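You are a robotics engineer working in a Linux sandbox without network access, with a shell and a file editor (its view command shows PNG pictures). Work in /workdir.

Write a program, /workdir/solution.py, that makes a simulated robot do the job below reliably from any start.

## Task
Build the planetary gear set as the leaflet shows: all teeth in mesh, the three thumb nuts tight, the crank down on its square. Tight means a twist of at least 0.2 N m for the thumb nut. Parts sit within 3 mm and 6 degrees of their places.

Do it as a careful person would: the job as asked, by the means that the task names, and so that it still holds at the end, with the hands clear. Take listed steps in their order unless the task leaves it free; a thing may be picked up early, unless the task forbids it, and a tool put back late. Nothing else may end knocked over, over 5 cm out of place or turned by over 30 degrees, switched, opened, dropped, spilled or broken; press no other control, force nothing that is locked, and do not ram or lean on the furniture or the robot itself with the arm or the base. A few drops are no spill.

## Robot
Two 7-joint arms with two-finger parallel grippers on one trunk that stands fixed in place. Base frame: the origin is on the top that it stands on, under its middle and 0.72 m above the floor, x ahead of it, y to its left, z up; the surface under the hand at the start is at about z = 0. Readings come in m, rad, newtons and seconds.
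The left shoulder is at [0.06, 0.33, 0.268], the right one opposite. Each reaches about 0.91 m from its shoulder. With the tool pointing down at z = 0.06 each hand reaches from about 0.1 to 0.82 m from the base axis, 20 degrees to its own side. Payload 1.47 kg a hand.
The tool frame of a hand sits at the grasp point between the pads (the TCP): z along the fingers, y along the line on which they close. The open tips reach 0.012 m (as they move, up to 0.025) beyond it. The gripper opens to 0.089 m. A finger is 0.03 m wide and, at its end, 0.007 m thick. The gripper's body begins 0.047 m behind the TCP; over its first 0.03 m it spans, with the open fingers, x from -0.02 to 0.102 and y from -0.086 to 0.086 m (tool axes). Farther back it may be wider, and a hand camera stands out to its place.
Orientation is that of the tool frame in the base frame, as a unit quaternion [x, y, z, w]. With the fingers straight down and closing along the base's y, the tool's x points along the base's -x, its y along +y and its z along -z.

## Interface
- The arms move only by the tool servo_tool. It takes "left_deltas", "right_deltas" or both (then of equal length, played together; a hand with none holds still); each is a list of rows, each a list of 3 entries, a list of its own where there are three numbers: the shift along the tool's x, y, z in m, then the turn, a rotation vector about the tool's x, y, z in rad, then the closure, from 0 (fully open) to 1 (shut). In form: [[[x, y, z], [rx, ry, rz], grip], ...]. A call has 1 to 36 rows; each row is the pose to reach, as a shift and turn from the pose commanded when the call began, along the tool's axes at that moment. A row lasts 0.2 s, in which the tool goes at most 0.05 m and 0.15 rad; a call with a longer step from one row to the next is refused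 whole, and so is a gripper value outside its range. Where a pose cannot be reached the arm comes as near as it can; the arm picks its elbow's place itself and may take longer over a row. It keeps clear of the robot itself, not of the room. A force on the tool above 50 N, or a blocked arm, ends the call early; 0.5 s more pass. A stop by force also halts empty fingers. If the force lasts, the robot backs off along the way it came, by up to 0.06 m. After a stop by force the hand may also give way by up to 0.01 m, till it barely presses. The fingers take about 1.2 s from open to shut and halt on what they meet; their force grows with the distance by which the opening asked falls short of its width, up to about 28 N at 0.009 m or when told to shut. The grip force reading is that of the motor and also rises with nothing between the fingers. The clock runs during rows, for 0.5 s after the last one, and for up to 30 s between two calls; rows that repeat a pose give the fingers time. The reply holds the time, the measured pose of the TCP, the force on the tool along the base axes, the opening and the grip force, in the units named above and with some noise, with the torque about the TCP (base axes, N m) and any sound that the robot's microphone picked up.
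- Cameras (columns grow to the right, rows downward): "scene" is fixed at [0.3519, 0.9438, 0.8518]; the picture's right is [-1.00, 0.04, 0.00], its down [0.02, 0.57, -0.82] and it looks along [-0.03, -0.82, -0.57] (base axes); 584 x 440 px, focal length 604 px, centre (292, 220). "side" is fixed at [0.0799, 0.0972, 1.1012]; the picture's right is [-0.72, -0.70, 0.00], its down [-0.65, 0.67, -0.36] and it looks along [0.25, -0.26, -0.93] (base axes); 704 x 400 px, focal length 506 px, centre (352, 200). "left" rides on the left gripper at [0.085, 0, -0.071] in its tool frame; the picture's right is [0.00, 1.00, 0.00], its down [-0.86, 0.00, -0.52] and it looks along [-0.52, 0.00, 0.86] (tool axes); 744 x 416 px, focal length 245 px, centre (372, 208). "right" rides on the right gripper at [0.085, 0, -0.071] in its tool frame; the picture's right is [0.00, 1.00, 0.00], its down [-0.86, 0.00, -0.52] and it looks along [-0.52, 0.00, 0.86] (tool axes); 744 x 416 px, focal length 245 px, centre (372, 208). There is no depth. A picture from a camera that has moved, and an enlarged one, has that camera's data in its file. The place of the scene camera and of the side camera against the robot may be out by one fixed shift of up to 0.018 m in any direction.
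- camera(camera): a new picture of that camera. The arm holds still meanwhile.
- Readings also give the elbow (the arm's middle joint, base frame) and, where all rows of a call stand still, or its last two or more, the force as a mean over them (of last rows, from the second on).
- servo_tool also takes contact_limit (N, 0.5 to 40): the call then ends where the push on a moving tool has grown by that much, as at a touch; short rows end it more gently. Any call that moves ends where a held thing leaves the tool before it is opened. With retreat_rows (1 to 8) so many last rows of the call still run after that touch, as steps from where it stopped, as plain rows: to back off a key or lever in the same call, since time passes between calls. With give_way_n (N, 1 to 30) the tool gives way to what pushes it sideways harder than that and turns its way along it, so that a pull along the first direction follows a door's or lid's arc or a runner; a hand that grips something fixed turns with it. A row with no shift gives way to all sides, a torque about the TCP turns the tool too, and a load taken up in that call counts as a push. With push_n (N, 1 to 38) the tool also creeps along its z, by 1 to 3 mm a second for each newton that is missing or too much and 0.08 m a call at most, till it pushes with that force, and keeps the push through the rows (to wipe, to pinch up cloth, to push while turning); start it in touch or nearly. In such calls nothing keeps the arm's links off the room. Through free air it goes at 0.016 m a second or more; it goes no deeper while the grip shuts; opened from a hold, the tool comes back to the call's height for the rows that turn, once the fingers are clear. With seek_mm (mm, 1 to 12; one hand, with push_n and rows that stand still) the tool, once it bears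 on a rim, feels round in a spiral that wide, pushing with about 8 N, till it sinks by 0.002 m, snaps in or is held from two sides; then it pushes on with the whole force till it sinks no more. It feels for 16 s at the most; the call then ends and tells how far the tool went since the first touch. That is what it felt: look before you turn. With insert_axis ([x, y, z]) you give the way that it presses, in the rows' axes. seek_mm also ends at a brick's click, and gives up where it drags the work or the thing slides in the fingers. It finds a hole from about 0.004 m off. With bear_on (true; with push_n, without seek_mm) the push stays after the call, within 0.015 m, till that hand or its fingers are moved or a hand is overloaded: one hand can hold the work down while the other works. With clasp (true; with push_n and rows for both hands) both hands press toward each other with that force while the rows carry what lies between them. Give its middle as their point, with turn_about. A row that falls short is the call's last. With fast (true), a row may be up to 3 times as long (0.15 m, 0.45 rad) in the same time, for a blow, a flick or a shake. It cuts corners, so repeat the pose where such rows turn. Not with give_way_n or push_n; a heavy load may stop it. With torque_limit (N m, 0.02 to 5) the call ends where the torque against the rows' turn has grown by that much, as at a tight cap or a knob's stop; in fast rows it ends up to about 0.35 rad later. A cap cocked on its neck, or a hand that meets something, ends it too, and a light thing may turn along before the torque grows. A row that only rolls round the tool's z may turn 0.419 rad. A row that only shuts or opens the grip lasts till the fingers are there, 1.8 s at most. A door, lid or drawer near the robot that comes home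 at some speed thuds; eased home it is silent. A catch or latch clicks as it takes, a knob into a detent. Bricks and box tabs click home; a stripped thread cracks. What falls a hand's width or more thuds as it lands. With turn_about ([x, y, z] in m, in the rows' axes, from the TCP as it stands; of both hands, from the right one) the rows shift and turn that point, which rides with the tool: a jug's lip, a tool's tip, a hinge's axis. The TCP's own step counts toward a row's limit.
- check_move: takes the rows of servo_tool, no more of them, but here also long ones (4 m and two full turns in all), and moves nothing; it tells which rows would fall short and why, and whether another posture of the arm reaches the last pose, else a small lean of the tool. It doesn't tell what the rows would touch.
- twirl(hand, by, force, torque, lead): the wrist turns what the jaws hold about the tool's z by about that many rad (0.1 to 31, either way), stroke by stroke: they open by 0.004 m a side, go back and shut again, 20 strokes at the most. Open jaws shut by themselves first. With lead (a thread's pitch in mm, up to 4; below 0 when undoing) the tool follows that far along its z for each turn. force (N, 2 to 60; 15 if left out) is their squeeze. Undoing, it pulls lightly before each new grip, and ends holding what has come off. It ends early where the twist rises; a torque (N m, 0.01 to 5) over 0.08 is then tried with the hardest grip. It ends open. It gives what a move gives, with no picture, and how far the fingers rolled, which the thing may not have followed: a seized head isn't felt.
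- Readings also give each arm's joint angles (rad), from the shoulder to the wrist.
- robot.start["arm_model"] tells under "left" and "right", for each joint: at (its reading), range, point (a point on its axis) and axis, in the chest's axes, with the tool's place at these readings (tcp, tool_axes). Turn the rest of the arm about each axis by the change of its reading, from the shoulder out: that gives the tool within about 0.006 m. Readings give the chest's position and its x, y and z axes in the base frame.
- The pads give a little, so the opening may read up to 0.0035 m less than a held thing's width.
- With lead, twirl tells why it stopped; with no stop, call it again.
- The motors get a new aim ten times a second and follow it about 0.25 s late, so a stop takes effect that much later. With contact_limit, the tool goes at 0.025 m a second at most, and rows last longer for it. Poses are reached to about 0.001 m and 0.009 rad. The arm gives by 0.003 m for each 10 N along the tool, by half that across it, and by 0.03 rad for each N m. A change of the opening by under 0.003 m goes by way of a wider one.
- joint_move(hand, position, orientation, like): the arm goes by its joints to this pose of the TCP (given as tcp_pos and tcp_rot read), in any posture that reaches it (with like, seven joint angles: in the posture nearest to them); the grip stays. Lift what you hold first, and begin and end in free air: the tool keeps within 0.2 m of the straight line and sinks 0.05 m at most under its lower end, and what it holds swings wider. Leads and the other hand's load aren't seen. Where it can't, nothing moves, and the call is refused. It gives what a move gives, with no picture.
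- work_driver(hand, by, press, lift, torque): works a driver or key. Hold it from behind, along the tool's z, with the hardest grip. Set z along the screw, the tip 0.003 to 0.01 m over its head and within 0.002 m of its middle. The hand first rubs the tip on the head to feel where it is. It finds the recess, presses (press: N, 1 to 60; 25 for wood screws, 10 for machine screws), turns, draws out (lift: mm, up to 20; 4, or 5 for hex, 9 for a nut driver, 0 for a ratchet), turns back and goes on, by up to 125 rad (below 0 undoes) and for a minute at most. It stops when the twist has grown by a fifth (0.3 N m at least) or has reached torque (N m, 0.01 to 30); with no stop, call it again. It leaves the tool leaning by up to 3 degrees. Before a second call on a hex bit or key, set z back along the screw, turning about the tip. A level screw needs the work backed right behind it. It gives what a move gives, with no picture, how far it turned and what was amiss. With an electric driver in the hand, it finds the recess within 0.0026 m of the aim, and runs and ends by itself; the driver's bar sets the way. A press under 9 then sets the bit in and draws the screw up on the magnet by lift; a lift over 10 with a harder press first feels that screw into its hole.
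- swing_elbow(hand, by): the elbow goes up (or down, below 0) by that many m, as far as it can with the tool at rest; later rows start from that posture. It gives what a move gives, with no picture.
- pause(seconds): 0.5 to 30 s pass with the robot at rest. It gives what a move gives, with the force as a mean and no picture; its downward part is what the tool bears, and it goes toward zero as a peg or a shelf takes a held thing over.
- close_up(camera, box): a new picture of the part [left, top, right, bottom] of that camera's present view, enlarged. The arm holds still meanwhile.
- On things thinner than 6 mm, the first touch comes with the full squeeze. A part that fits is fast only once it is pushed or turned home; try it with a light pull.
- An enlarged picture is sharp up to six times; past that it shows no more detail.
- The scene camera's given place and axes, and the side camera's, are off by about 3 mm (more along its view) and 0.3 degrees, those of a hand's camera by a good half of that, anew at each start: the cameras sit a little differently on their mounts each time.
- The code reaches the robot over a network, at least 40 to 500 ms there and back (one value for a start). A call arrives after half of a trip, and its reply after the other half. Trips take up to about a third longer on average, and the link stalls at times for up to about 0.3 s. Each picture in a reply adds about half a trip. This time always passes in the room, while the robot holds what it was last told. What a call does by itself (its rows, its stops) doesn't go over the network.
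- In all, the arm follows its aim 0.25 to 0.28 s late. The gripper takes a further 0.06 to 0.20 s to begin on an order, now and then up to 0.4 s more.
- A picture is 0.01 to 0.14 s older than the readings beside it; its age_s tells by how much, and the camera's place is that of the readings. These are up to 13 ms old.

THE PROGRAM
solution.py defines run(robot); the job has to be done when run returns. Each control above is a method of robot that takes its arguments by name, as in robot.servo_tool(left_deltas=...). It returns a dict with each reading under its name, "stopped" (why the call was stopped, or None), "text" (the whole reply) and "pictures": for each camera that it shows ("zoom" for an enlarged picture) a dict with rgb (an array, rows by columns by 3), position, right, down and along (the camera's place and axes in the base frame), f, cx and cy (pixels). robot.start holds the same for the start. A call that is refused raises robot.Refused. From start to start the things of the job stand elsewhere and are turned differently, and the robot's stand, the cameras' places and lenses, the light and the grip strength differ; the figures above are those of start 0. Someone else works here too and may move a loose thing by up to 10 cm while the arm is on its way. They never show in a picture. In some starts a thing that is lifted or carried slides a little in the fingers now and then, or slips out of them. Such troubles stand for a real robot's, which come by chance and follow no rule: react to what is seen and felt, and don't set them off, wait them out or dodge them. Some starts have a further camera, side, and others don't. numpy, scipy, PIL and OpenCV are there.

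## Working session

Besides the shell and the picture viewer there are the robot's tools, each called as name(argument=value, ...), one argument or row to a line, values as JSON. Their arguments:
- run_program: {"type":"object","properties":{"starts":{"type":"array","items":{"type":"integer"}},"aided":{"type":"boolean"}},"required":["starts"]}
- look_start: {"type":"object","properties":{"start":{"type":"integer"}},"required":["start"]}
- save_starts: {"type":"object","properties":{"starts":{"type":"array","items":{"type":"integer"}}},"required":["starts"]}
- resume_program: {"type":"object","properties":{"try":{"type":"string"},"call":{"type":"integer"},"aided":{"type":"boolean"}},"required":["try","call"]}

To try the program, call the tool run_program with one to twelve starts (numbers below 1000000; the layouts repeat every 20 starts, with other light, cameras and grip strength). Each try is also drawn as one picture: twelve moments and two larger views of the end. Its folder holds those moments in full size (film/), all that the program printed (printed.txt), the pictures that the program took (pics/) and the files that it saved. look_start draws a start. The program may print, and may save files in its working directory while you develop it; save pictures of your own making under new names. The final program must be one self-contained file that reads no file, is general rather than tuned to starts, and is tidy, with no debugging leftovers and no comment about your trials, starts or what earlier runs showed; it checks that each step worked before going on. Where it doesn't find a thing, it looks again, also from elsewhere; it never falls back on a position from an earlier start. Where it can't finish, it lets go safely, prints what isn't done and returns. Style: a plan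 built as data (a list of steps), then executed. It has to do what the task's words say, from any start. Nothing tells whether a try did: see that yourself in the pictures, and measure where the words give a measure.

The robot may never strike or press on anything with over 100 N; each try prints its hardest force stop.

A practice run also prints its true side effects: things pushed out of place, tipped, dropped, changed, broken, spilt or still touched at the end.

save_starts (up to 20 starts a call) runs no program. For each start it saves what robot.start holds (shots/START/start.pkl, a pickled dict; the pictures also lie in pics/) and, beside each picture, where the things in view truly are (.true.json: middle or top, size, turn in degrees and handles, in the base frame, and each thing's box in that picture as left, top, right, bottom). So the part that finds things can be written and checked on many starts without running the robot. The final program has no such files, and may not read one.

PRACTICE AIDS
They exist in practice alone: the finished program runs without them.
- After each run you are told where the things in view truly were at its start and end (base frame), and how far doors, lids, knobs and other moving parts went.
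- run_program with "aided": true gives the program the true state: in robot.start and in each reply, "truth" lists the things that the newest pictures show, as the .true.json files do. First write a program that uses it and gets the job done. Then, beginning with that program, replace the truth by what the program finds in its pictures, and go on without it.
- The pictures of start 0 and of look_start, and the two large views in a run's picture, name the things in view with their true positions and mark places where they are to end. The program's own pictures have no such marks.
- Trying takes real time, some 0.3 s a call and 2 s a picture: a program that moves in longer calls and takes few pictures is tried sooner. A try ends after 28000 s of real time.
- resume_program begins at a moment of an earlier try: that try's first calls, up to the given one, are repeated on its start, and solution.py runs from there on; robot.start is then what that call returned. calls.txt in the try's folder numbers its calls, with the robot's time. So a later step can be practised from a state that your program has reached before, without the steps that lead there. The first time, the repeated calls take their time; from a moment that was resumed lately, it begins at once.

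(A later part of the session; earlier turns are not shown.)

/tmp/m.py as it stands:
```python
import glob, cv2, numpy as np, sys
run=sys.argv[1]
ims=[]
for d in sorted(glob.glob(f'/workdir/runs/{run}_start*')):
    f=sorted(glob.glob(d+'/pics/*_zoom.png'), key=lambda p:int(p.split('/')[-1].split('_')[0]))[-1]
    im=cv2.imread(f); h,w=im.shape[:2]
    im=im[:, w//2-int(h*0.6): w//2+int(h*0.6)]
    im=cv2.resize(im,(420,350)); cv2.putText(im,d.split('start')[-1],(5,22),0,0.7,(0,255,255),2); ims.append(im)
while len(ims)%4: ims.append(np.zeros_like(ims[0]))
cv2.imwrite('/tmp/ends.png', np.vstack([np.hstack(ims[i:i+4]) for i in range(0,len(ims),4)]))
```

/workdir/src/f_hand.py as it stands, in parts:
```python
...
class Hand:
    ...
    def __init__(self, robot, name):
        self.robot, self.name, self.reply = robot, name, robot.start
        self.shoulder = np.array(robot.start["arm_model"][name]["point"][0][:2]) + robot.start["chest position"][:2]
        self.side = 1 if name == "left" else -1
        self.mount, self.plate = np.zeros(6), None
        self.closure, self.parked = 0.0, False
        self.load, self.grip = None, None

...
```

View /tmp/ends.png

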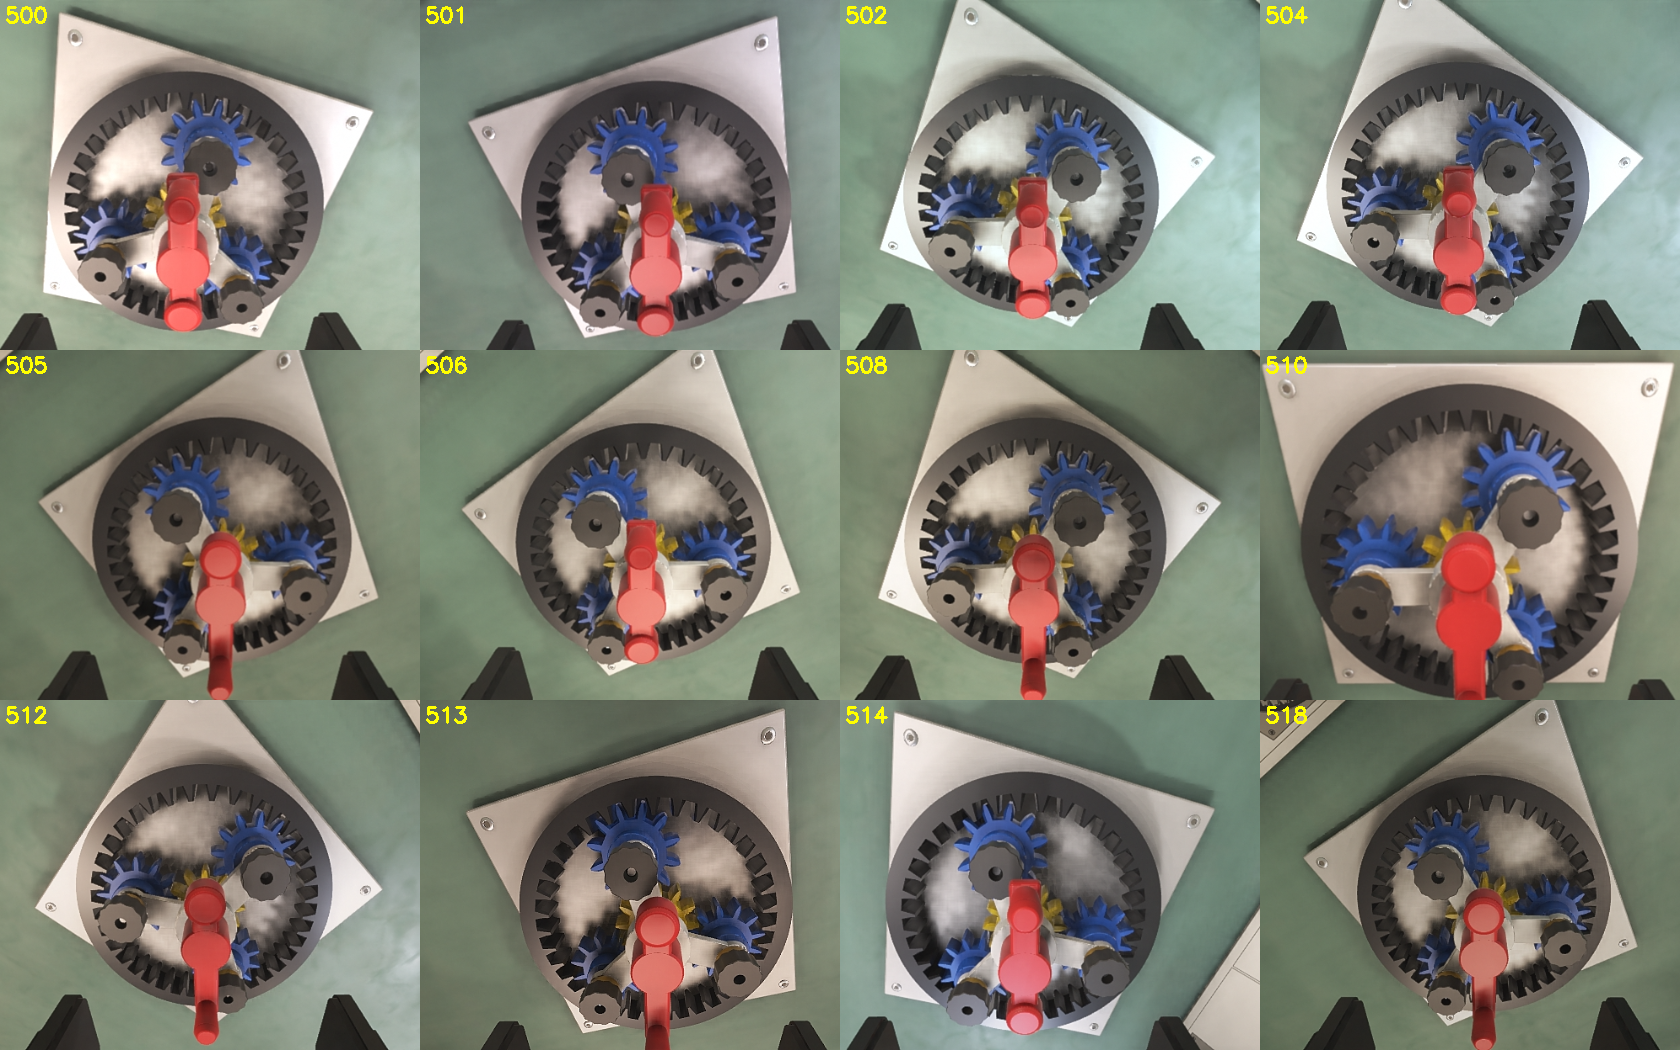

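run_program(
  starts=[603,607,609,611,615,616,617,619,618,610,613,614],
)

```text
start 603: the program ran to its end; ended at 1306 s after 496 calls; force stops 0; side effects: none; picture: runs/029_start603/film.png
truly, at the start (base frame, m): flanged bush middle [0.34, 0.303, 0.018], turned -116.0 degrees; flanged bush middle [0.535, 0.017, 0.018], turned -74.0 degrees; flanged bush middle [0.282, 0.066, 0.018], turned -99.0 degrees; flanged bush middle [0.299, 0.125, 0.018], turned 92.0 degrees; sun gear middle [0.311, -0.242, 0.033], turned -105.0 degrees; planet gear middle [0.368, -0.446, 0.016], turned 109.0 degrees; planet gear middle [0.192, 0.127, 0.016], turned -82.0 degrees; planet gear middle [0.652, -0.32, 0.016], turned -101.0 degrees; ring gear middle [0.446, 0.173, 0.012], turned -82.0 degrees; gear bridge middle [0.44, -0.259, 0.008], turned -44.0 degrees; crank middle [0.132, -0.228, 0.025], turned 172.0 degrees; thumb nut middle [0.181, 0.051, 0.011], turned 78.0 degrees; thumb nut middle [0.269, -0.037, 0.011], turned 144.0 degrees; thumb nut middle [0.178, -0.111, 0.011], turned 109.0 degrees; gear set leaflet middle [0.668, -0.042, 0.133], turned -90.0 degrees; scrap tray middle [0.391, 0.435, 0.018], turned -90.0 degrees
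truly, at the end (base frame, m): flanged bush middle [0.382, 0.001, 0.028], turned -158.0 degrees; flanged bush middle [0.406, -0.04, 0.028], turned -98.0 degrees; flanged bush middle [0.454, -0.04, 0.028], turned -85.0 degrees; flanged bush middle [0.382, -0.081, 0.028], turned 47.0 degrees; sun gear middle [0.406, -0.04, 0.046], turned -92.0 degrees; planet gear middle [0.382, -0.081, 0.029], turned -163.0 degrees; planet gear middle [0.453, -0.04, 0.029], turned -42.0 degrees; planet gear middle [0.382, 0.001, 0.029], turned 76.0 degrees; ring gear middle [0.406, -0.039, 0.022], turned -100.0 degrees; gear bridge middle [0.4, -0.029, 0.054], turned 30.0 degrees; crank middle [0.406, -0.044, 0.088], turned -92.0 degrees; thumb nut middle [0.454, -0.04, 0.063], turned -3.0 degrees; thumb nut middle [0.382, 0.002, 0.063], turned -148.0 degrees; thumb nut middle [0.382, -0.081, 0.063], turned 74.0 degrees; gear set leaflet middle [0.668, -0.042, 0.133], turned -90.0 degrees
The gear set is built.

start 607: the program ran to its end; ended at 1162 s after 496 calls; force stops 0; side effects: none; picture: runs/029_start607/film.png
truly, at the start (base frame, m): flanged bush middle [0.241, -0.054, 0.018], turned 159.0 degrees; flanged bush middle [0.236, 0.238, 0.018], turned 124.0 degrees; flanged bush middle [0.28, -0.171, 0.018], turned 149.0 degrees; flanged bush middle [0.158, -0.085, 0.018], turned 151.0 degrees; sun gear middle [0.371, -0.281, 0.033], turned 146.0 degrees; planet gear middle [0.229, -0.273, 0.016], turned 81.0 degrees; planet gear middle [0.134, -0.217, 0.016], turned 125.0 degrees; planet gear middle [0.411, -0.522, 0.016], turned -176.0 degrees; ring gear middle [0.421, 0.101, 0.012], turned 9.0 degrees; gear bridge middle [0.511, -0.319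, 0.008], turned -60.0 degrees; crank middle [0.69, -0.442, 0.025], turned -140.0 degrees; thumb nut middle [0.265, 0.027, 0.011], turned -71.0 degrees; thumb nut middle [0.299, -0.313, 0.011], turned -147.0 degrees; thumb nut middle [0.384, -0.4, 0.011], turned -40.0 degrees; gear set leaflet middle [0.67, -0.16, 0.133], turned -90.0 degrees
truly, at the end (base frame, m): flanged bush middle [0.454, -0.14, 0.028], turned -171.0 degrees; flanged bush middle [0.382, -0.182, 0.028], turned 80.0 degrees; flanged bush middle [0.406, -0.14, 0.028], turned 153.0 degrees; flanged bush middle [0.382, -0.099, 0.028], turned -179.0 degrees; sun gear middle [0.406, -0.14, 0.046], turned 164.0 degrees; planet gear middle [0.381, -0.181, 0.029], turned -149.0 degrees; planet gear middle [0.382, -0.099, 0.029], turned -179.0 degrees; planet gear middle [0.454, -0.14, 0.029], turned -151.0 degrees; ring gear middle [0.405, -0.14, 0.022], turned -6.0 degrees; gear bridge middle [0.418, -0.14, 0.054], turned -90.0 degrees; crank middle [0.404, -0.145, 0.088], turned -107.0 degrees; thumb nut middle [0.382, -0.098, 0.063], turned -45.0 degrees; thumb nut middle [0.382, -0.182, 0.063], turned -122.0 degrees; thumb nut middle [0.454, -0.14, 0.063], turned -28.0 degrees; gear set leaflet middle [0.67, -0.16, 0.133], turned -90.0 degrees
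The gear set is built.

start 609: the program ran to its end; ended at 1550 s after 618 calls; force stops 0; side effects: none; picture: runs/029_start609/film.png
truly, at the start (base frame, m): flanged bush middle [0.281, 0.293, 0.018], turned -62.0 degrees; flanged bush middle [0.265, 0.017, 0.018], turned -93.0 degrees; flanged bush middle [0.169, 0.351, 0.018], turned 64.0 degrees; flanged bush middle [0.202, 0.205, 0.018], turned -3.0 degrees; sun gear middle [0.324, -0.114, 0.033], turned -26.0 degrees; planet gear middle [0.259, -0.261, 0.016], turned -90.0 degrees; planet gear middle [0.655, -0.244, 0.016], turned 39.0 degrees; planet gear middle [0.175, -0.036, 0.016], turned -57.0 degrees; ring gear middle [0.407, 0.27, 0.012], turned -88.0 degrees; gear bridge middle [0.481, -0.119, 0.008], turned -64.0 degrees; crank middle [0.389, -0.293, 0.025], turned -114.0 degrees; thumb nut middle [0.399, 0.401, 0.011], turned 161.0 degrees; thumb nut middle [0.534, 0.088, 0.011], turned 117.0 degrees; thumb nut middle [0.207, -0.119, 0.011], turned 141.0 degrees; gear set leaflet middle [0.67, 0.05, 0.133], turned -91.0 degrees
truly, at the end (base frame, m): flanged bush middle [0.454, 0.06, 0.028], turned -77.0 degrees; flanged bush middle [0.406, 0.06, 0.028], turned 37.0 degrees; flanged bush middle [0.382, 0.102, 0.028], turned 3.0 degrees; flanged bush middle [0.382, 0.019, 0.028], turned -20.0 degrees; sun gear middle [0.407, 0.06, 0.046], turned -19.0 degrees; planet gear middle [0.383, 0.018, 0.029], turned 36.0 degrees; planet gear middle [0.382, 0.102, 0.029], turned -149.0 degrees; planet gear middle [0.454, 0.061, 0.029], turned -115.0 degrees; ring gear middle [0.408, 0.061, 0.022], turned -133.0 degrees; gear bridge middle [0.418, 0.06, 0.054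], turned -90.0 degrees; crank middle [0.403, 0.062, 0.088], turned 161.0 degrees; thumb nut middle [0.382, 0.102, 0.063], turned 80.0 degrees; thumb nut middle [0.454, 0.06, 0.063], turned 155.0 degrees; thumb nut middle [0.382, 0.019, 0.063], turned 89.0 degrees; new module middle [0.266, 0.565, 0.016], turned -90.0 degrees; gear set leaflet middle [0.67, 0.05, 0.133], turned -91.0 degrees
bush on the middle pin: the bush has slipped out
bush on the middle pin: the bush did not come down on the mat
The gear set is built.

start 611: the program ran to its end; ended at 1428 s after 641 calls; force stops 0; side effects: none; picture: runs/029_start611/film.png
truly, at the start (base frame, m): flanged bush middle [0.142, 0.133, 0.018], turned -16.0 degrees; flanged bush middle [0.208, -0.01, 0.018], turned 87.0 degrees; flanged bush middle [0.099, 0.037, 0.018], turned -14.0 degrees; flanged bush middle [0.138, 0.199, 0.018], turned -35.0 degrees; sun gear middle [0.246, -0.109, 0.033], turned -22.0 degrees; planet gear middle [0.208, -0.229, 0.016], turned -60.0 degrees; planet gear middle [0.347, -0.324, 0.016], turned 48.0 degrees; planet gear middle [0.487, -0.205, 0.016], turned -136.0 degrees; ring gear middle [0.374, 0.202, 0.012], turned 104.0 degrees; gear bridge middle [0.586, -0.379, 0.008], turned -3.0 degrees; crank middle [0.453, -0.425, 0.025], turned -90.0 degrees; thumb nut middle [0.236, 0.134, 0.011], turned 97.0 degrees; thumb nut middle [0.145, -0.124, 0.011], turned -34.0 degrees; thumb nut middle [0.202, 0.04, 0.011], turned 5.0 degrees; gear set leaflet middle [0.665, -0.04, 0.133], turned -90.0 degrees
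truly, at the end (base frame, m): flanged bush middle [0.383, 0.002, 0.028], turned -3.0 degrees; flanged bush middle [0.454, -0.04, 0.028], turned 122.0 degrees; flanged bush middle [0.382, -0.082, 0.028], turned 180.0 degrees; sun gear middle [0.407, -0.04, 0.046], turned -32.0 degrees; planet gear middle [0.382, -0.082, 0.029], turned -105.0 degrees; planet gear middle [0.383, 0.002, 0.029], turned 168.0 degrees; planet gear middle [0.454, -0.04, 0.029], turned -164.0 degrees; ring gear middle [0.406, -0.041, 0.022], turned 60.0 degrees; gear bridge middle [0.4, -0.029, 0.054], turned 30.0 degrees; crank middle [0.411, -0.042, 0.088], turned -32.0 degrees; thumb nut middle [0.382, 0.002, 0.063], turned 103.0 degrees; thumb nut middle [0.382, -0.081, 0.063], turned -151.0 degrees; thumb nut middle [0.454, -0.04, 0.063], turned -73.0 degrees; gear set leaflet middle [0.665, -0.04, 0.133], turned -90.0 degrees
bush on stud 3: stopped in row 7 (right hand): the held thing left the tool; the commanded pose is now the measured one
The gear set is built.

start 615: the program ran to its end; ended at 1288 s after 515 calls; force stops 0; side effects: none; picture: runs/029_start615/film.png
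truly, at the start (base frame, m): flanged bush middle [0.162, 0.248, 0.018], turned -69.0 degrees; flanged bush middle [0.179, -0.056, 0.018], turned 110.0 degrees; flanged bush middle [0.485, 0.079, 0.018], turned -20.0 degrees; flanged bush middle [0.332, 0.373, 0.018], turned 94.0 degrees; sun gear middle [0.253, -0.373, 0.033], turned 158.0 degrees; planet gear middle [0.255, -0.161, 0.016], turned 176.0 degrees; planet gear middle [0.194, -0.251, 0.016], turned 74.0 degrees; planet gear middle [0.373, -0.314, 0.016], turned 78.0 degrees; ring gear middle [0.336, 0.241, 0.012], turned -93.0 degrees; gear bridge middle [0.461, -0.169, 0.008], turned -60.0 degrees; crank middle [0.524, -0.319, 0.025], turned 63.0 degrees; thumb nut middle [0.11, -0.056, 0.011], turned -105.0 degrees; thumb nut middle [0.351, -0.163, 0.011], turned 146.0 degrees; thumb nut middle [0.197, 0.044, 0.011], turned -157.0 degrees; gear set leaflet middle [0.615, 0.01, 0.133], turned -90.0 degrees; scrap tray middle [0.341, 0.485, 0.018], turned -90.0 degrees
truly, at the end (base frame, m): flanged bush middle [0.332, -0.031, 0.028], turned -132.0 degrees; flanged bush middle [0.356, 0.01, 0.028], turned -173.0 degrees; flanged bush middle [0.332, 0.052, 0.028], turned 58.0 degrees; flanged bush middle [0.404, 0.01, 0.028], turned 35.0 degrees; sun gear middle [0.357, 0.01, 0.046], turned -137.0 degrees; planet gear middle [0.332, 0.052, 0.029], turned -115.0 degrees; planet gear middle [0.332, -0.031, 0.029], turned 27.0 degrees; planet gear middle [0.404, 0.01, 0.029], turned 89.0 degrees; ring gear middle [0.355, 0.009, 0.022], turned -145.0 degrees; gear bridge middle [0.369, 0.01, 0.054], turned -90.0 degrees; crank middle [0.361, 0.013, 0.088], turned 43.0 degrees; thumb nut middle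 [0.332, -0.031, 0.063], turned -98.0 degrees; thumb nut middle [0.332, 0.052, 0.063], turned 141.0 degrees; thumb nut middle [0.404, 0.01, 0.063], turned -131.0 degrees; gear set leaflet middle [0.615, 0.01, 0.133], turned -90.0 degrees
The gear set is built.

start 616: the program ran to its end; ended at 1096 s after 458 calls; force stops 0; side effects: none; picture: runs/029_start616/film.png
truly, at the start (base frame, m): flanged bush middle [0.272, 0.272, 0.018], turned -13.0 degrees; flanged bush middle [0.25, 0.189, 0.018], turned -21.0 degrees; flanged bush middle [0.262, 0.081, 0.018], turned 91.0 degrees; flanged bush middle [0.265, 0.133, 0.018], turned -132.0 degrees; sun gear middle [0.226, -0.243, 0.033], turned -131.0 degrees; planet gear middle [0.252, -0.405, 0.016], turned 21.0 degrees; planet gear middle [0.15, -0.106, 0.016], turned -133.0 degrees; planet gear middle [0.514, -0.389, 0.016], turned -6.0 degrees; ring gear middle [0.449, 0.187, 0.012], turned -89.0 degrees; gear bridge middle [0.439, -0.245, 0.008], turned 70.0 degrees; crank middle [0.357, -0.416, 0.025], turned 73.0 degrees; thumb nut middle [0.229, -0.065, 0.011], turned 24.0 degrees; thumb nut middle [0.174, -0.027, 0.011], turned -47.0 degrees; thumb nut middle [0.523, 0.03, 0.011], turned 90.0 degrees; gear set leaflet middle [0.661, -0.019, 0.133], turned -91.0 degrees; scrap tray middle [0.391, 0.435, 0.018], turned -90.0 degrees
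truly, at the end (base frame, m): flanged bush middle [0.382, -0.082, 0.028], turned -43.0 degrees; flanged bush middle [0.382, 0.001, 0.028], turned -7.0 degrees; flanged bush middle [0.454, -0.04, 0.028], turned 106.0 degrees; flanged bush middle [0.406, -0.04, 0.028], turned -163.0 degrees; sun gear middle [0.406, -0.04, 0.046], turned -105.0 degrees; planet gear middle [0.383, -0.082, 0.029], turned 91.0 degrees; planet gear middle [0.455, -0.04, 0.029], turned -59.0 degrees; planet gear middle [0.382, 0.001, 0.029], turned 120.0 degrees; ring gear middle [0.406, -0.04, 0.022], turned -95.0 degrees; gear bridge middle [0.4, -0.051, 0.054], turned 150.0 degrees; crank middle [0.402, -0.039, 0.088], turned 165.0 degrees; thumb nut middle [0.382, -0.082, 0.063], turned -15.0 degrees; thumb nut middle [0.382, 0.002, 0.063], turned -38.0 degrees; thumb nut middle [0.454, -0.04, 0.063], turned 54.0 degrees; gear set leaflet middle [0.661, -0.019, 0.133], turned -91.0 degrees
The gear set is built.

start 617: the program ran to its end; ended at 1160 s after 487 calls; force stops 0; side effects: none; picture: runs/029_start617/film.png
truly, at the start (base frame, m): flanged bush middle [0.107, -0.076, 0.018], turned 14.0 degrees; flanged bush middle [0.12, 0.024, 0.018], turned -7.0 degrees; flanged bush middle [0.197, -0.11, 0.018], turned 80.0 degrees; flanged bush middle [0.121, 0.227, 0.018], turned -49.0 degrees; sun gear middle [0.195, -0.263, 0.033], turned -155.0 degrees; planet gear middle [0.239, -0.464, 0.016], turned 134.0 degrees; planet gear middle [0.257, -0.355, 0.016], turned -7.0 degrees; planet gear middle [0.333, -0.486, 0.016], turned -169.0 degrees; ring gear middle [0.446, 0.109, 0.012], turned -105.0 degrees; gear bridge middle [0.5, -0.331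, 0.008], turned -65.0 degrees; crank middle [0.479, -0.463, 0.025], turned 150.0 degrees; thumb nut middle [0.511, -0.033, 0.011], turned -60.0 degrees; thumb nut middle [0.281, 0.0, 0.011], turned -174.0 degrees; thumb nut middle [0.18, 0.026, 0.011], turned -33.0 degrees; gear set leaflet middle [0.665, -0.14, 0.133], turned -90.0 degrees; lower arm middle [0.311, -0.809, 0.067], turned -90.0 degrees
truly, at the end (base frame, m): flanged bush middle [0.454, -0.14, 0.028], turned 79.0 degrees; flanged bush middle [0.382, -0.099, 0.028], turned -7.0 degrees; flanged bush middle [0.406, -0.14, 0.028], turned 97.0 degrees; flanged bush middle [0.382, -0.182, 0.028], turned -66.0 degrees; sun gear middle [0.406, -0.14, 0.046], turned -152.0 degrees; planet gear middle [0.382, -0.099, 0.029], turned -74.0 degrees; planet gear middle [0.382, -0.182, 0.029], turned 44.0 degrees; planet gear middle [0.454, -0.14, 0.029], turned -135.0 degrees; ring gear middle [0.405, -0.141, 0.022], turned -120.0 degrees; gear bridge middle [0.419, -0.14, 0.054], turned -90.0 degrees; crank middle [0.402, -0.142, 0.088], turned -152.0 degrees; thumb nut middle [0.382, -0.182, 0.063], turned -83.0 degrees; thumb nut middle [0.382, -0.098, 0.063], turned -152.0 degrees; thumb nut middle [0.454, -0.14, 0.063], turned -115.0 degrees; gear set leaflet middle [0.665, -0.14, 0.133], turned -90.0 degrees
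The gear set is built.

start 619: the program ran to its end; ended at 1303 s after 564 calls; force stops 0; side effects: none; picture: runs/029_start619/film.png
truly, at the start (base frame, m): flanged bush middle [0.288, 0.028, 0.018], turned -85.0 degrees; flanged bush middle [0.456, 0.024, 0.018], turned 175.0 degrees; flanged bush middle [0.273, 0.086, 0.018], turned -35.0 degrees; flanged bush middle [0.244, 0.166, 0.018], turned 179.0 degrees; sun gear middle [0.419, -0.284, 0.033], turned -23.0 degrees; planet gear middle [0.253, -0.125, 0.016], turned 171.0 degrees; planet gear middle [0.314, -0.252, 0.016], turned -96.0 degrees; planet gear middle [0.5, -0.234, 0.016], turned -6.0 degrees; ring gear middle [0.417, 0.171, 0.012], turned -21.0 degrees; gear bridge middle [0.332, -0.5, 0.008], turned -153.0 degrees; crank middle [0.504, -0.415, 0.025], turned -116.0 degrees; thumb nut middle [0.206, 0.019, 0.011], turned 91.0 degrees; thumb nut middle [0.156, -0.096, 0.011], turned -165.0 degrees; thumb nut middle [0.155, 0.044, 0.011], turned 83.0 degrees; gear set leaflet middle [0.655, -0.098, 0.133], turned -90.0 degrees; lower arm middle [0.311, -0.759, 0.067], turned -90.0 degrees
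truly, at the end (base frame, m): flanged bush middle [0.406, -0.09, 0.028], turned -23.0 degrees; flanged bush middle [0.382, -0.049, 0.028], turned 176.0 degrees; flanged bush middle [0.454, -0.09, 0.028], turned -83.0 degrees; flanged bush middle [0.382, -0.132, 0.028], turned 153.0 degrees; sun gear middle [0.406, -0.089, 0.046], turned 4.0 degrees; planet gear middle [0.455, -0.09, 0.029], turned 99.0 degrees; planet gear middle [0.382, -0.049, 0.029], turned -78.0 degrees; planet gear middle [0.381, -0.132, 0.029], turned -19.0 degrees; ring gear middle [0.406, -0.09, 0.022], turned 8.0 degrees; gear bridge middle [0.418, -0.089, 0.054], turned -90.0 degrees; crank middle [0.407, -0.094, 0.088], turned -86.0 degrees; thumb nut middle [0.454, -0.09, 0.063], turned -38.0 degrees; thumb nut middle [0.382, -0.132, 0.063], turned 157.0 degrees; thumb nut middle [0.382, -0.048, 0.063], turned 89.0 degrees; gear set leaflet middle [0.655, -0.098, 0.133], turned -90.0 degrees
bush on stud 3: stopped in row 7 (right hand): the held thing left the tool; the commanded pose is now the measured one
planet gear 2 in mesh: stopped in row 9 (right hand): the held thing left the tool; the commanded pose is now the measured one
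The gear set is built.

start 618: the program ran to its end; ended at 1228 s after 522 calls; force stops 0; side effects: none; picture: runs/029_start618/film.png
truly, at the start (base frame, m): flanged bush middle [0.166, -0.028, 0.018], turned -179.0 degrees; flanged bush middle [0.198, 0.056, 0.018], turned -168.0 degrees; flanged bush middle [0.257, 0.022, 0.018], turned 155.0 degrees; flanged bush middle [0.233, 0.102, 0.018], turned 8.0 degrees; sun gear middle [0.137, -0.142, 0.033], turned -44.0 degrees; planet gear middle [0.454, -0.566, 0.016], turned 174.0 degrees; planet gear middle [0.232, -0.386, 0.016], turned 59.0 degrees; planet gear middle [0.344, -0.349, 0.016], turned 172.0 degrees; ring gear middle [0.386, 0.08, 0.012], turned -90.0 degrees; gear bridge middle [0.498, -0.331, 0.008], turned -55.0 degrees; crank middle [0.34, -0.479, 0.025], turned 71.0 degrees; thumb nut middle [0.083, -0.249, 0.011], turned 171.0 degrees; thumb nut middle [0.334, -0.286, 0.011], turned 172.0 degrees; thumb nut middle [0.222, -0.132, 0.011], turned 70.0 degrees; gear set leaflet middle [0.594, -0.015, 0.133], turned -88.0 degrees
truly, at the end (base frame, m): flanged bush middle [0.332, -0.182, 0.028], turned 157.0 degrees; flanged bush middle [0.332, -0.098, 0.028], turned -171.0 degrees; flanged bush middle [0.404, -0.14, 0.028], turned 169.0 degrees; flanged bush middle [0.356, -0.14, 0.028], turned -8.0 degrees; sun gear middle [0.357, -0.141, 0.046], turned -17.0 degrees; planet gear middle [0.332, -0.098, 0.029], turned -29.0 degrees; planet gear middle [0.404, -0.14, 0.029], turned 2.0 degrees; planet gear middle [0.332, -0.181, 0.029], turned -149.0 degrees; ring gear middle [0.356, -0.14, 0.022], turned -55.0 degrees; gear bridge middle [0.35,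 -0.13, 0.054], turned 30.0 degrees; crank middle [0.353, -0.139, 0.088], turned 163.0 degrees; thumb nut middle [0.332, -0.182, 0.063], turned 90.0 degrees; thumb nut middle [0.404, -0.14, 0.063], turned 124.0 degrees; thumb nut middle [0.332, -0.098, 0.063], turned 7.0 degrees; gear set leaflet middle [0.594, -0.015, 0.133], turned -88.0 degrees
The gear set is built.

start 610: the program ran to its end; ended at 1429 s after 556 calls; force stops 0; side effects: none; picture: runs/029_start610/film.png
truly, at the start (base frame, m): flanged bush middle [0.215, 0.394, 0.018], turned 90.0 degrees; flanged bush middle [0.424, 0.08, 0.018], turned 152.0 degrees; flanged bush middle [0.076, 0.026, 0.018], turned -13.0 degrees; flanged bush middle [0.151, 0.155, 0.018], turned -96.0 degrees; sun gear middle [0.079, -0.088, 0.033], turned -124.0 degrees; planet gear middle [0.094, -0.183, 0.016], turned 2.0 degrees; planet gear middle [0.256, -0.277, 0.016], turned -90.0 degrees; planet gear middle [0.48, -0.345, 0.016], turned -171.0 degrees; ring gear middle [0.314, 0.236, 0.012], turned -83.0 degrees; gear bridge middle [0.411, -0.169, 0.008], turned -60.0 degrees; crank middle [0.292, -0.189, 0.025], turned 46.0 degrees; thumb nut middle [0.198, -0.102, 0.011], turned -52.0 degrees; thumb nut middle [0.188, -0.196, 0.011], turned 117.0 degrees; thumb nut middle [0.413, -0.057, 0.011], turned -175.0 degrees; gear set leaflet middle [0.565, 0.01, 0.133], turned -90.0 degrees; scrap tray middle [0.291, 0.485, 0.018], turned -90.0 degrees
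truly, at the end (base frame, m): flanged bush middle [0.281, -0.032, 0.028], turned 148.0 degrees; flanged bush middle [0.354, 0.01, 0.028], turned 128.0 degrees; flanged bush middle [0.282, 0.052, 0.028], turned -78.0 degrees; sun gear middle [0.306, 0.009, 0.046], turned -91.0 degrees; planet gear middle [0.354, 0.009, 0.029], turned -15.0 degrees; planet gear middle [0.282, 0.052, 0.029], turned 45.0 degrees; planet gear middle [0.281, -0.032, 0.029], turned -104.0 degrees; ring gear middle [0.307, 0.009, 0.022], turned -110.0 degrees; gear bridge middle [0.318, 0.01, 0.054], turned -90.0 degrees; crank middle [0.306, 0.014, 0.088], turned 89.0 degrees; thumb nut middle [0.354, 0.01, 0.063], turned -105.0 degrees; thumb nut middle [0.282, -0.031, 0.063], turned 65.0 degrees; thumb nut middle [0.282, 0.052, 0.063], turned -154.0 degrees; lower arm middle [0.211, -0.659, 0.067], turned -90.0 degrees; gear set leaflet middle [0.565, 0.01, 0.133], turned -90.0 degrees; arm turret middle [0.086, -0.651, 0.028], turned -90.0 degrees
The gear set is built.

start 613: the program ran to its end; ended at 1343 s after 552 calls; force stops 0; side effects: none; picture: runs/029_start613/film.png
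truly, at the start (base frame, m): flanged bush middle [0.261, 0.074, 0.018], turned -177.0 degrees; flanged bush middle [0.273, -0.04, 0.018], turned -24.0 degrees; flanged bush middle [0.303, 0.302, 0.018], turned 126.0 degrees; flanged bush middle [0.524, -0.043, 0.018], turned 110.0 degrees; sun gear middle [0.165, -0.034, 0.033], turned -40.0 degrees; planet gear middle [0.344, -0.449, 0.016], turned -156.0 degrees; planet gear middle [0.264, -0.359, 0.016], turned -178.0 degrees; planet gear middle [0.416, -0.23, 0.016], turned 143.0 degrees; ring gear middle [0.426, 0.179, 0.012], turned -88.0 degrees; gear bridge middle [0.189, -0.171, 0.008], turned 49.0 degrees; crank middle [0.559, -0.377, 0.025], turned 43.0 degrees; thumb nut middle [0.119, 0.23, 0.011], turned 152.0 degrees; thumb nut middle [0.057, 0.069, 0.011], turned -59.0 degrees; thumb nut middle [0.249, 0.123, 0.011], turned -83.0 degrees; gear set leaflet middle [0.663, -0.106, 0.133], turned -92.0 degrees
truly, at the end (base frame, m): flanged bush middle [0.382, 0.002, 0.028], turned -172.0 degrees; flanged bush middle [0.406, -0.04, 0.028], turned -83.0 degrees; flanged bush middle [0.382, -0.081, 0.028], turned 34.0 degrees; flanged bush middle [0.455, -0.04, 0.028], turned -98.0 degrees; sun gear middle [0.407, -0.04, 0.046], turned -14.0 degrees; planet gear middle [0.382, 0.001, 0.029], turned 179.0 degrees; planet gear middle [0.382, -0.081, 0.029], turned -90.0 degrees; planet gear middle [0.455, -0.04, 0.029], turned 119.0 degrees; ring gear middle [0.407, -0.039, 0.022], turned -55.0 degrees; gear bridge middle [0.4, -0.03, 0.054], turned 30.0 degrees; crank middle [0.403, -0.04, 0.088], turned 166.0 degrees; thumb nut middle [0.382, -0.081, 0.063], turned 152.0 degrees; thumb nut middle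 [0.382, 0.002, 0.063], turned -51.0 degrees; thumb nut middle [0.454, -0.04, 0.063], turned -74.0 degrees; gear set leaflet middle [0.663, -0.106, 0.133], turned -92.0 degrees
thumb nut on stud 3: stopped in row 11 (left hand): the held thing left the tool; the commanded pose is now the measured one
The gear set is built.

start 614: the program ran to its end; ended at 1346 s after 482 calls; force stops 0; side effects: none; picture: runs/029_start614/film.png
truly, at the start (base frame, m): flanged bush middle [0.212, 0.206, 0.018], turned 161.0 degrees; flanged bush middle [0.476, 0.14, 0.018], turned -94.0 degrees; flanged bush middle [0.222, 0.086, 0.018], turned -169.0 degrees; flanged bush middle [0.118, 0.194, 0.018], turned 5.0 degrees; sun gear middle [0.336, -0.165, 0.033], turned -176.0 degrees; planet gear middle [0.25, -0.141, 0.016], turned 127.0 degrees; planet gear middle [0.08, -0.179, 0.016], turned -105.0 degrees; planet gear middle [0.253, -0.251, 0.016], turned -38.0 degrees; ring gear middle [0.404, 0.27, 0.012], turned 97.0 degrees; gear bridge middle [0.461, -0.169, 0.008], turned -60.0 degrees; crank middle [0.545, -0.286, 0.025], turned -16.0 degrees; thumb nut middle [0.187, 0.314, 0.011], turned -110.0 degrees; thumb nut middle [0.121, 0.106, 0.011], turned 1.0 degrees; thumb nut middle [0.179, -0.097, 0.011], turned -18.0 degrees; gear set leaflet middle [0.615, 0.01, 0.133], turned -90.0 degrees; scrap tray middle [0.341, 0.485, 0.018], turned -90.0 degrees
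truly, at the end (base frame, m): flanged bush middle [0.332, 0.052, 0.028], turned 176.0 degrees; flanged bush middle [0.356, 0.01, 0.028], turned -124.0 degrees; flanged bush middle [0.404, 0.01, 0.028], turned -158.0 degrees; flanged bush middle [0.332, -0.032, 0.028], turned -39.0 degrees; sun gear middle [0.357, 0.011, 0.046], turned -168.0 degrees; planet gear middle [0.405, 0.01, 0.029], turned 94.0 degrees; planet gear middle [0.333, -0.031, 0.029], turned 122.0 degrees; planet gear middle [0.332, 0.052, 0.029], turned -27.0 degrees; ring gear middle [0.356, 0.01, 0.022], turned 66.0 degrees; gear bridge middle [0.369, 0.01, 0.054], turned -90.0 degrees; crank middle [0.355, 0.015, 0.088], turned 102.0 degrees; thumb nut middle [0.332, -0.031, 0.063], turned 152.0 degrees; thumb nut middle [0.332, 0.052, 0.063], turned 8.0 degrees; thumb nut middle [0.404, 0.01, 0.063], turned 24.0 degrees; gear set leaflet middle [0.615, 0.01, 0.133], turned -90.0 degrees
The gear set is built.
```

```bash
cd /workdir && md5sum solution.py keep/solution_028_final.py runs/028_start518/solution.py runs/029_start614/solution.py && ./py /tmp/m.py 029 && for d in runs/028_start* runs/029_start*; do n=$(grep -vc "The gear set is built" $d/printed.txt); [ $n -gt 0 ] && { echo "$d"; grep -v "The gear set is built" $d/printed.txt | cut -c1-100; }; done; grep -L "The gear set is built" runs/028_start*/printed.txt runs/029_start*/printed.txt | wc -l
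```

```text
796c904b03848ddceaded282de3644f5  solution.py
796c904b03848ddceaded282de3644f5  keep/solution_028_final.py
796c904b03848ddceaded282de3644f5  runs/028_start518/solution.py
796c904b03848ddceaded282de3644f5  runs/029_start614/solution.py
runs/028_start505
planet gear 3 in mesh: stopped in row 1 (right hand): the held thing left the tool; the commanded po
runs/028_start510
thumb nut on stud 1: the thumb nut is no longer there
runs/028_start518
bush on the middle pin: stopped in row 8 (left hand): the held thing left the tool; the commanded po
planet gear 3 in mesh: stopped in row 11 (right hand): the held thing left the tool; the commanded p
runs/029_start609
bush on the middle pin: the bush has slipped out
bush on the middle pin: the bush did not come down on the mat
runs/029_start611
bush on stud 3: stopped in row 7 (right hand): the held thing left the tool; the commanded pose is n
runs/029_start613
thumb nut on stud 3: stopped in row 11 (left hand): the held thing left the tool; the commanded pose
runs/029_start619
bush on stud 3: stopped in row 7 (right hand): the held thing left the tool; the commanded pose is n
planet gear 2 in mesh: stopped in row 9 (right hand): the held thing left the tool; the commanded po
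0
```

View /tmp/ends.png

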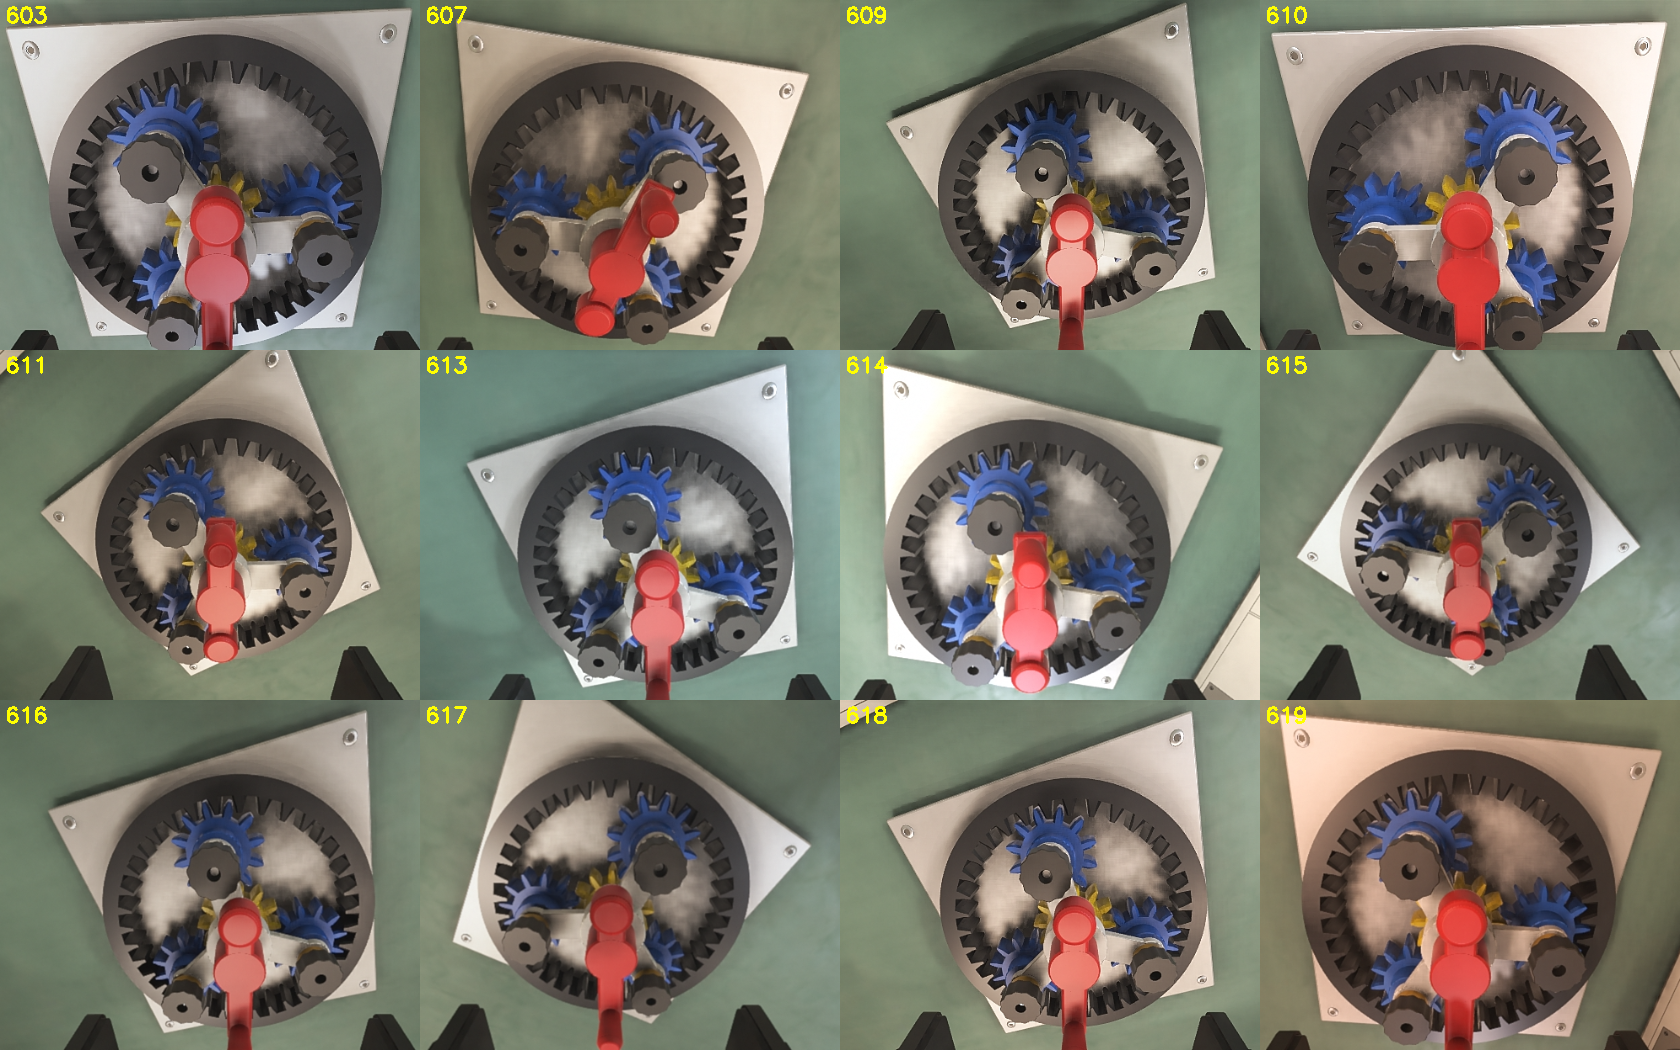

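```bash
cd /workdir && cat > /tmp/m2.py <<'E'
import glob, json, cv2, numpy as np
rows=[]
for d in ('028_start500','029_start610','029_start611'):
    fs=sorted(glob.glob(f'/workdir/runs/{d}/pics/*_zoom.json'), key=lambda p:int(p.split('/')[-1].split('_')[0]))
    keep=[]
    for f in fs:
        j=json.load(open(f)); z=j['position'][2]
        if 0.217<z<0.224: keep.append(f.replace('.json','.png'))
    row=[]
    for f in keep[2:6]:
        im=cv2.imread(f); h,w=im.shape[:2]
        im=cv2.resize(im[:, w//2-int(h*0.6): w//2+int(h*0.6)],(300,250))
        cv2.putText(im,d[-3:]+' #'+f.split('/')[-1].split('_')[0],(5,20),0,0.6,(0,255,255),2); row.append(im)
    while len(row)<4: row.append(np.zeros((250,300,3),np.uint8))
    rows.append(np.hstack(row))
cv2.imwrite('/tmp/bushes.png',np.vstack(rows))
E
./py /tmp/m2.py
```

```text
(no output)
```

View /tmp/bushes.png

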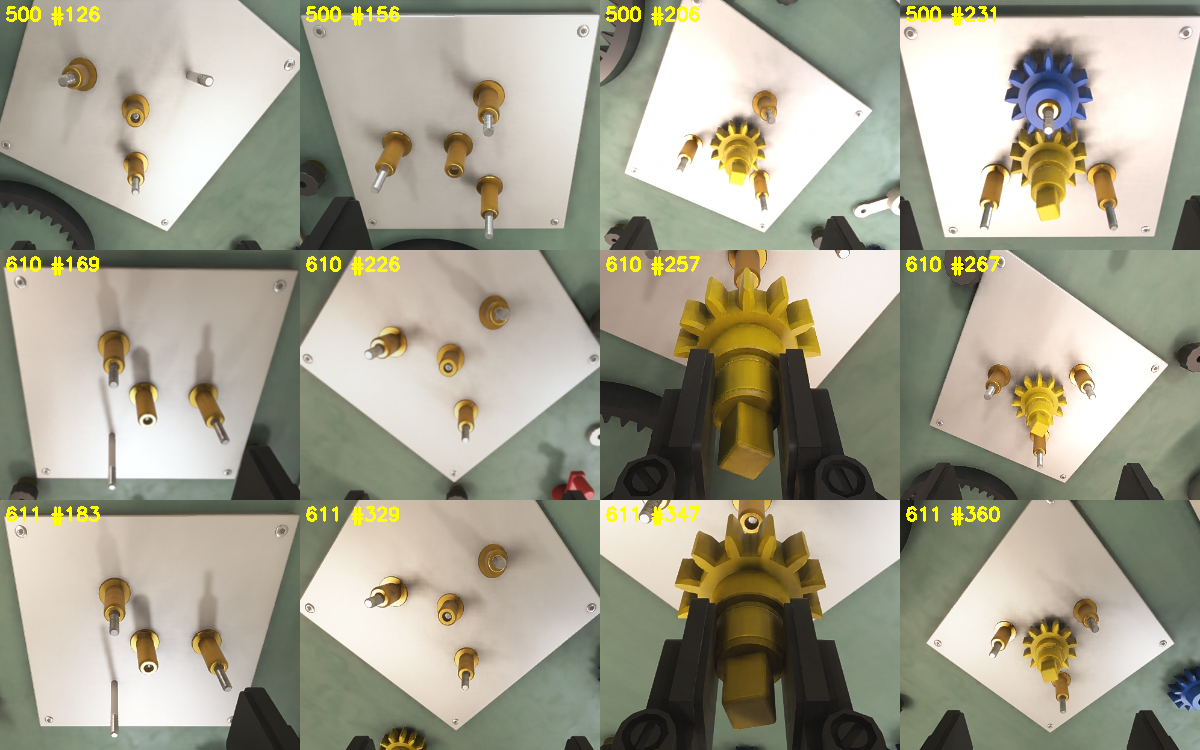

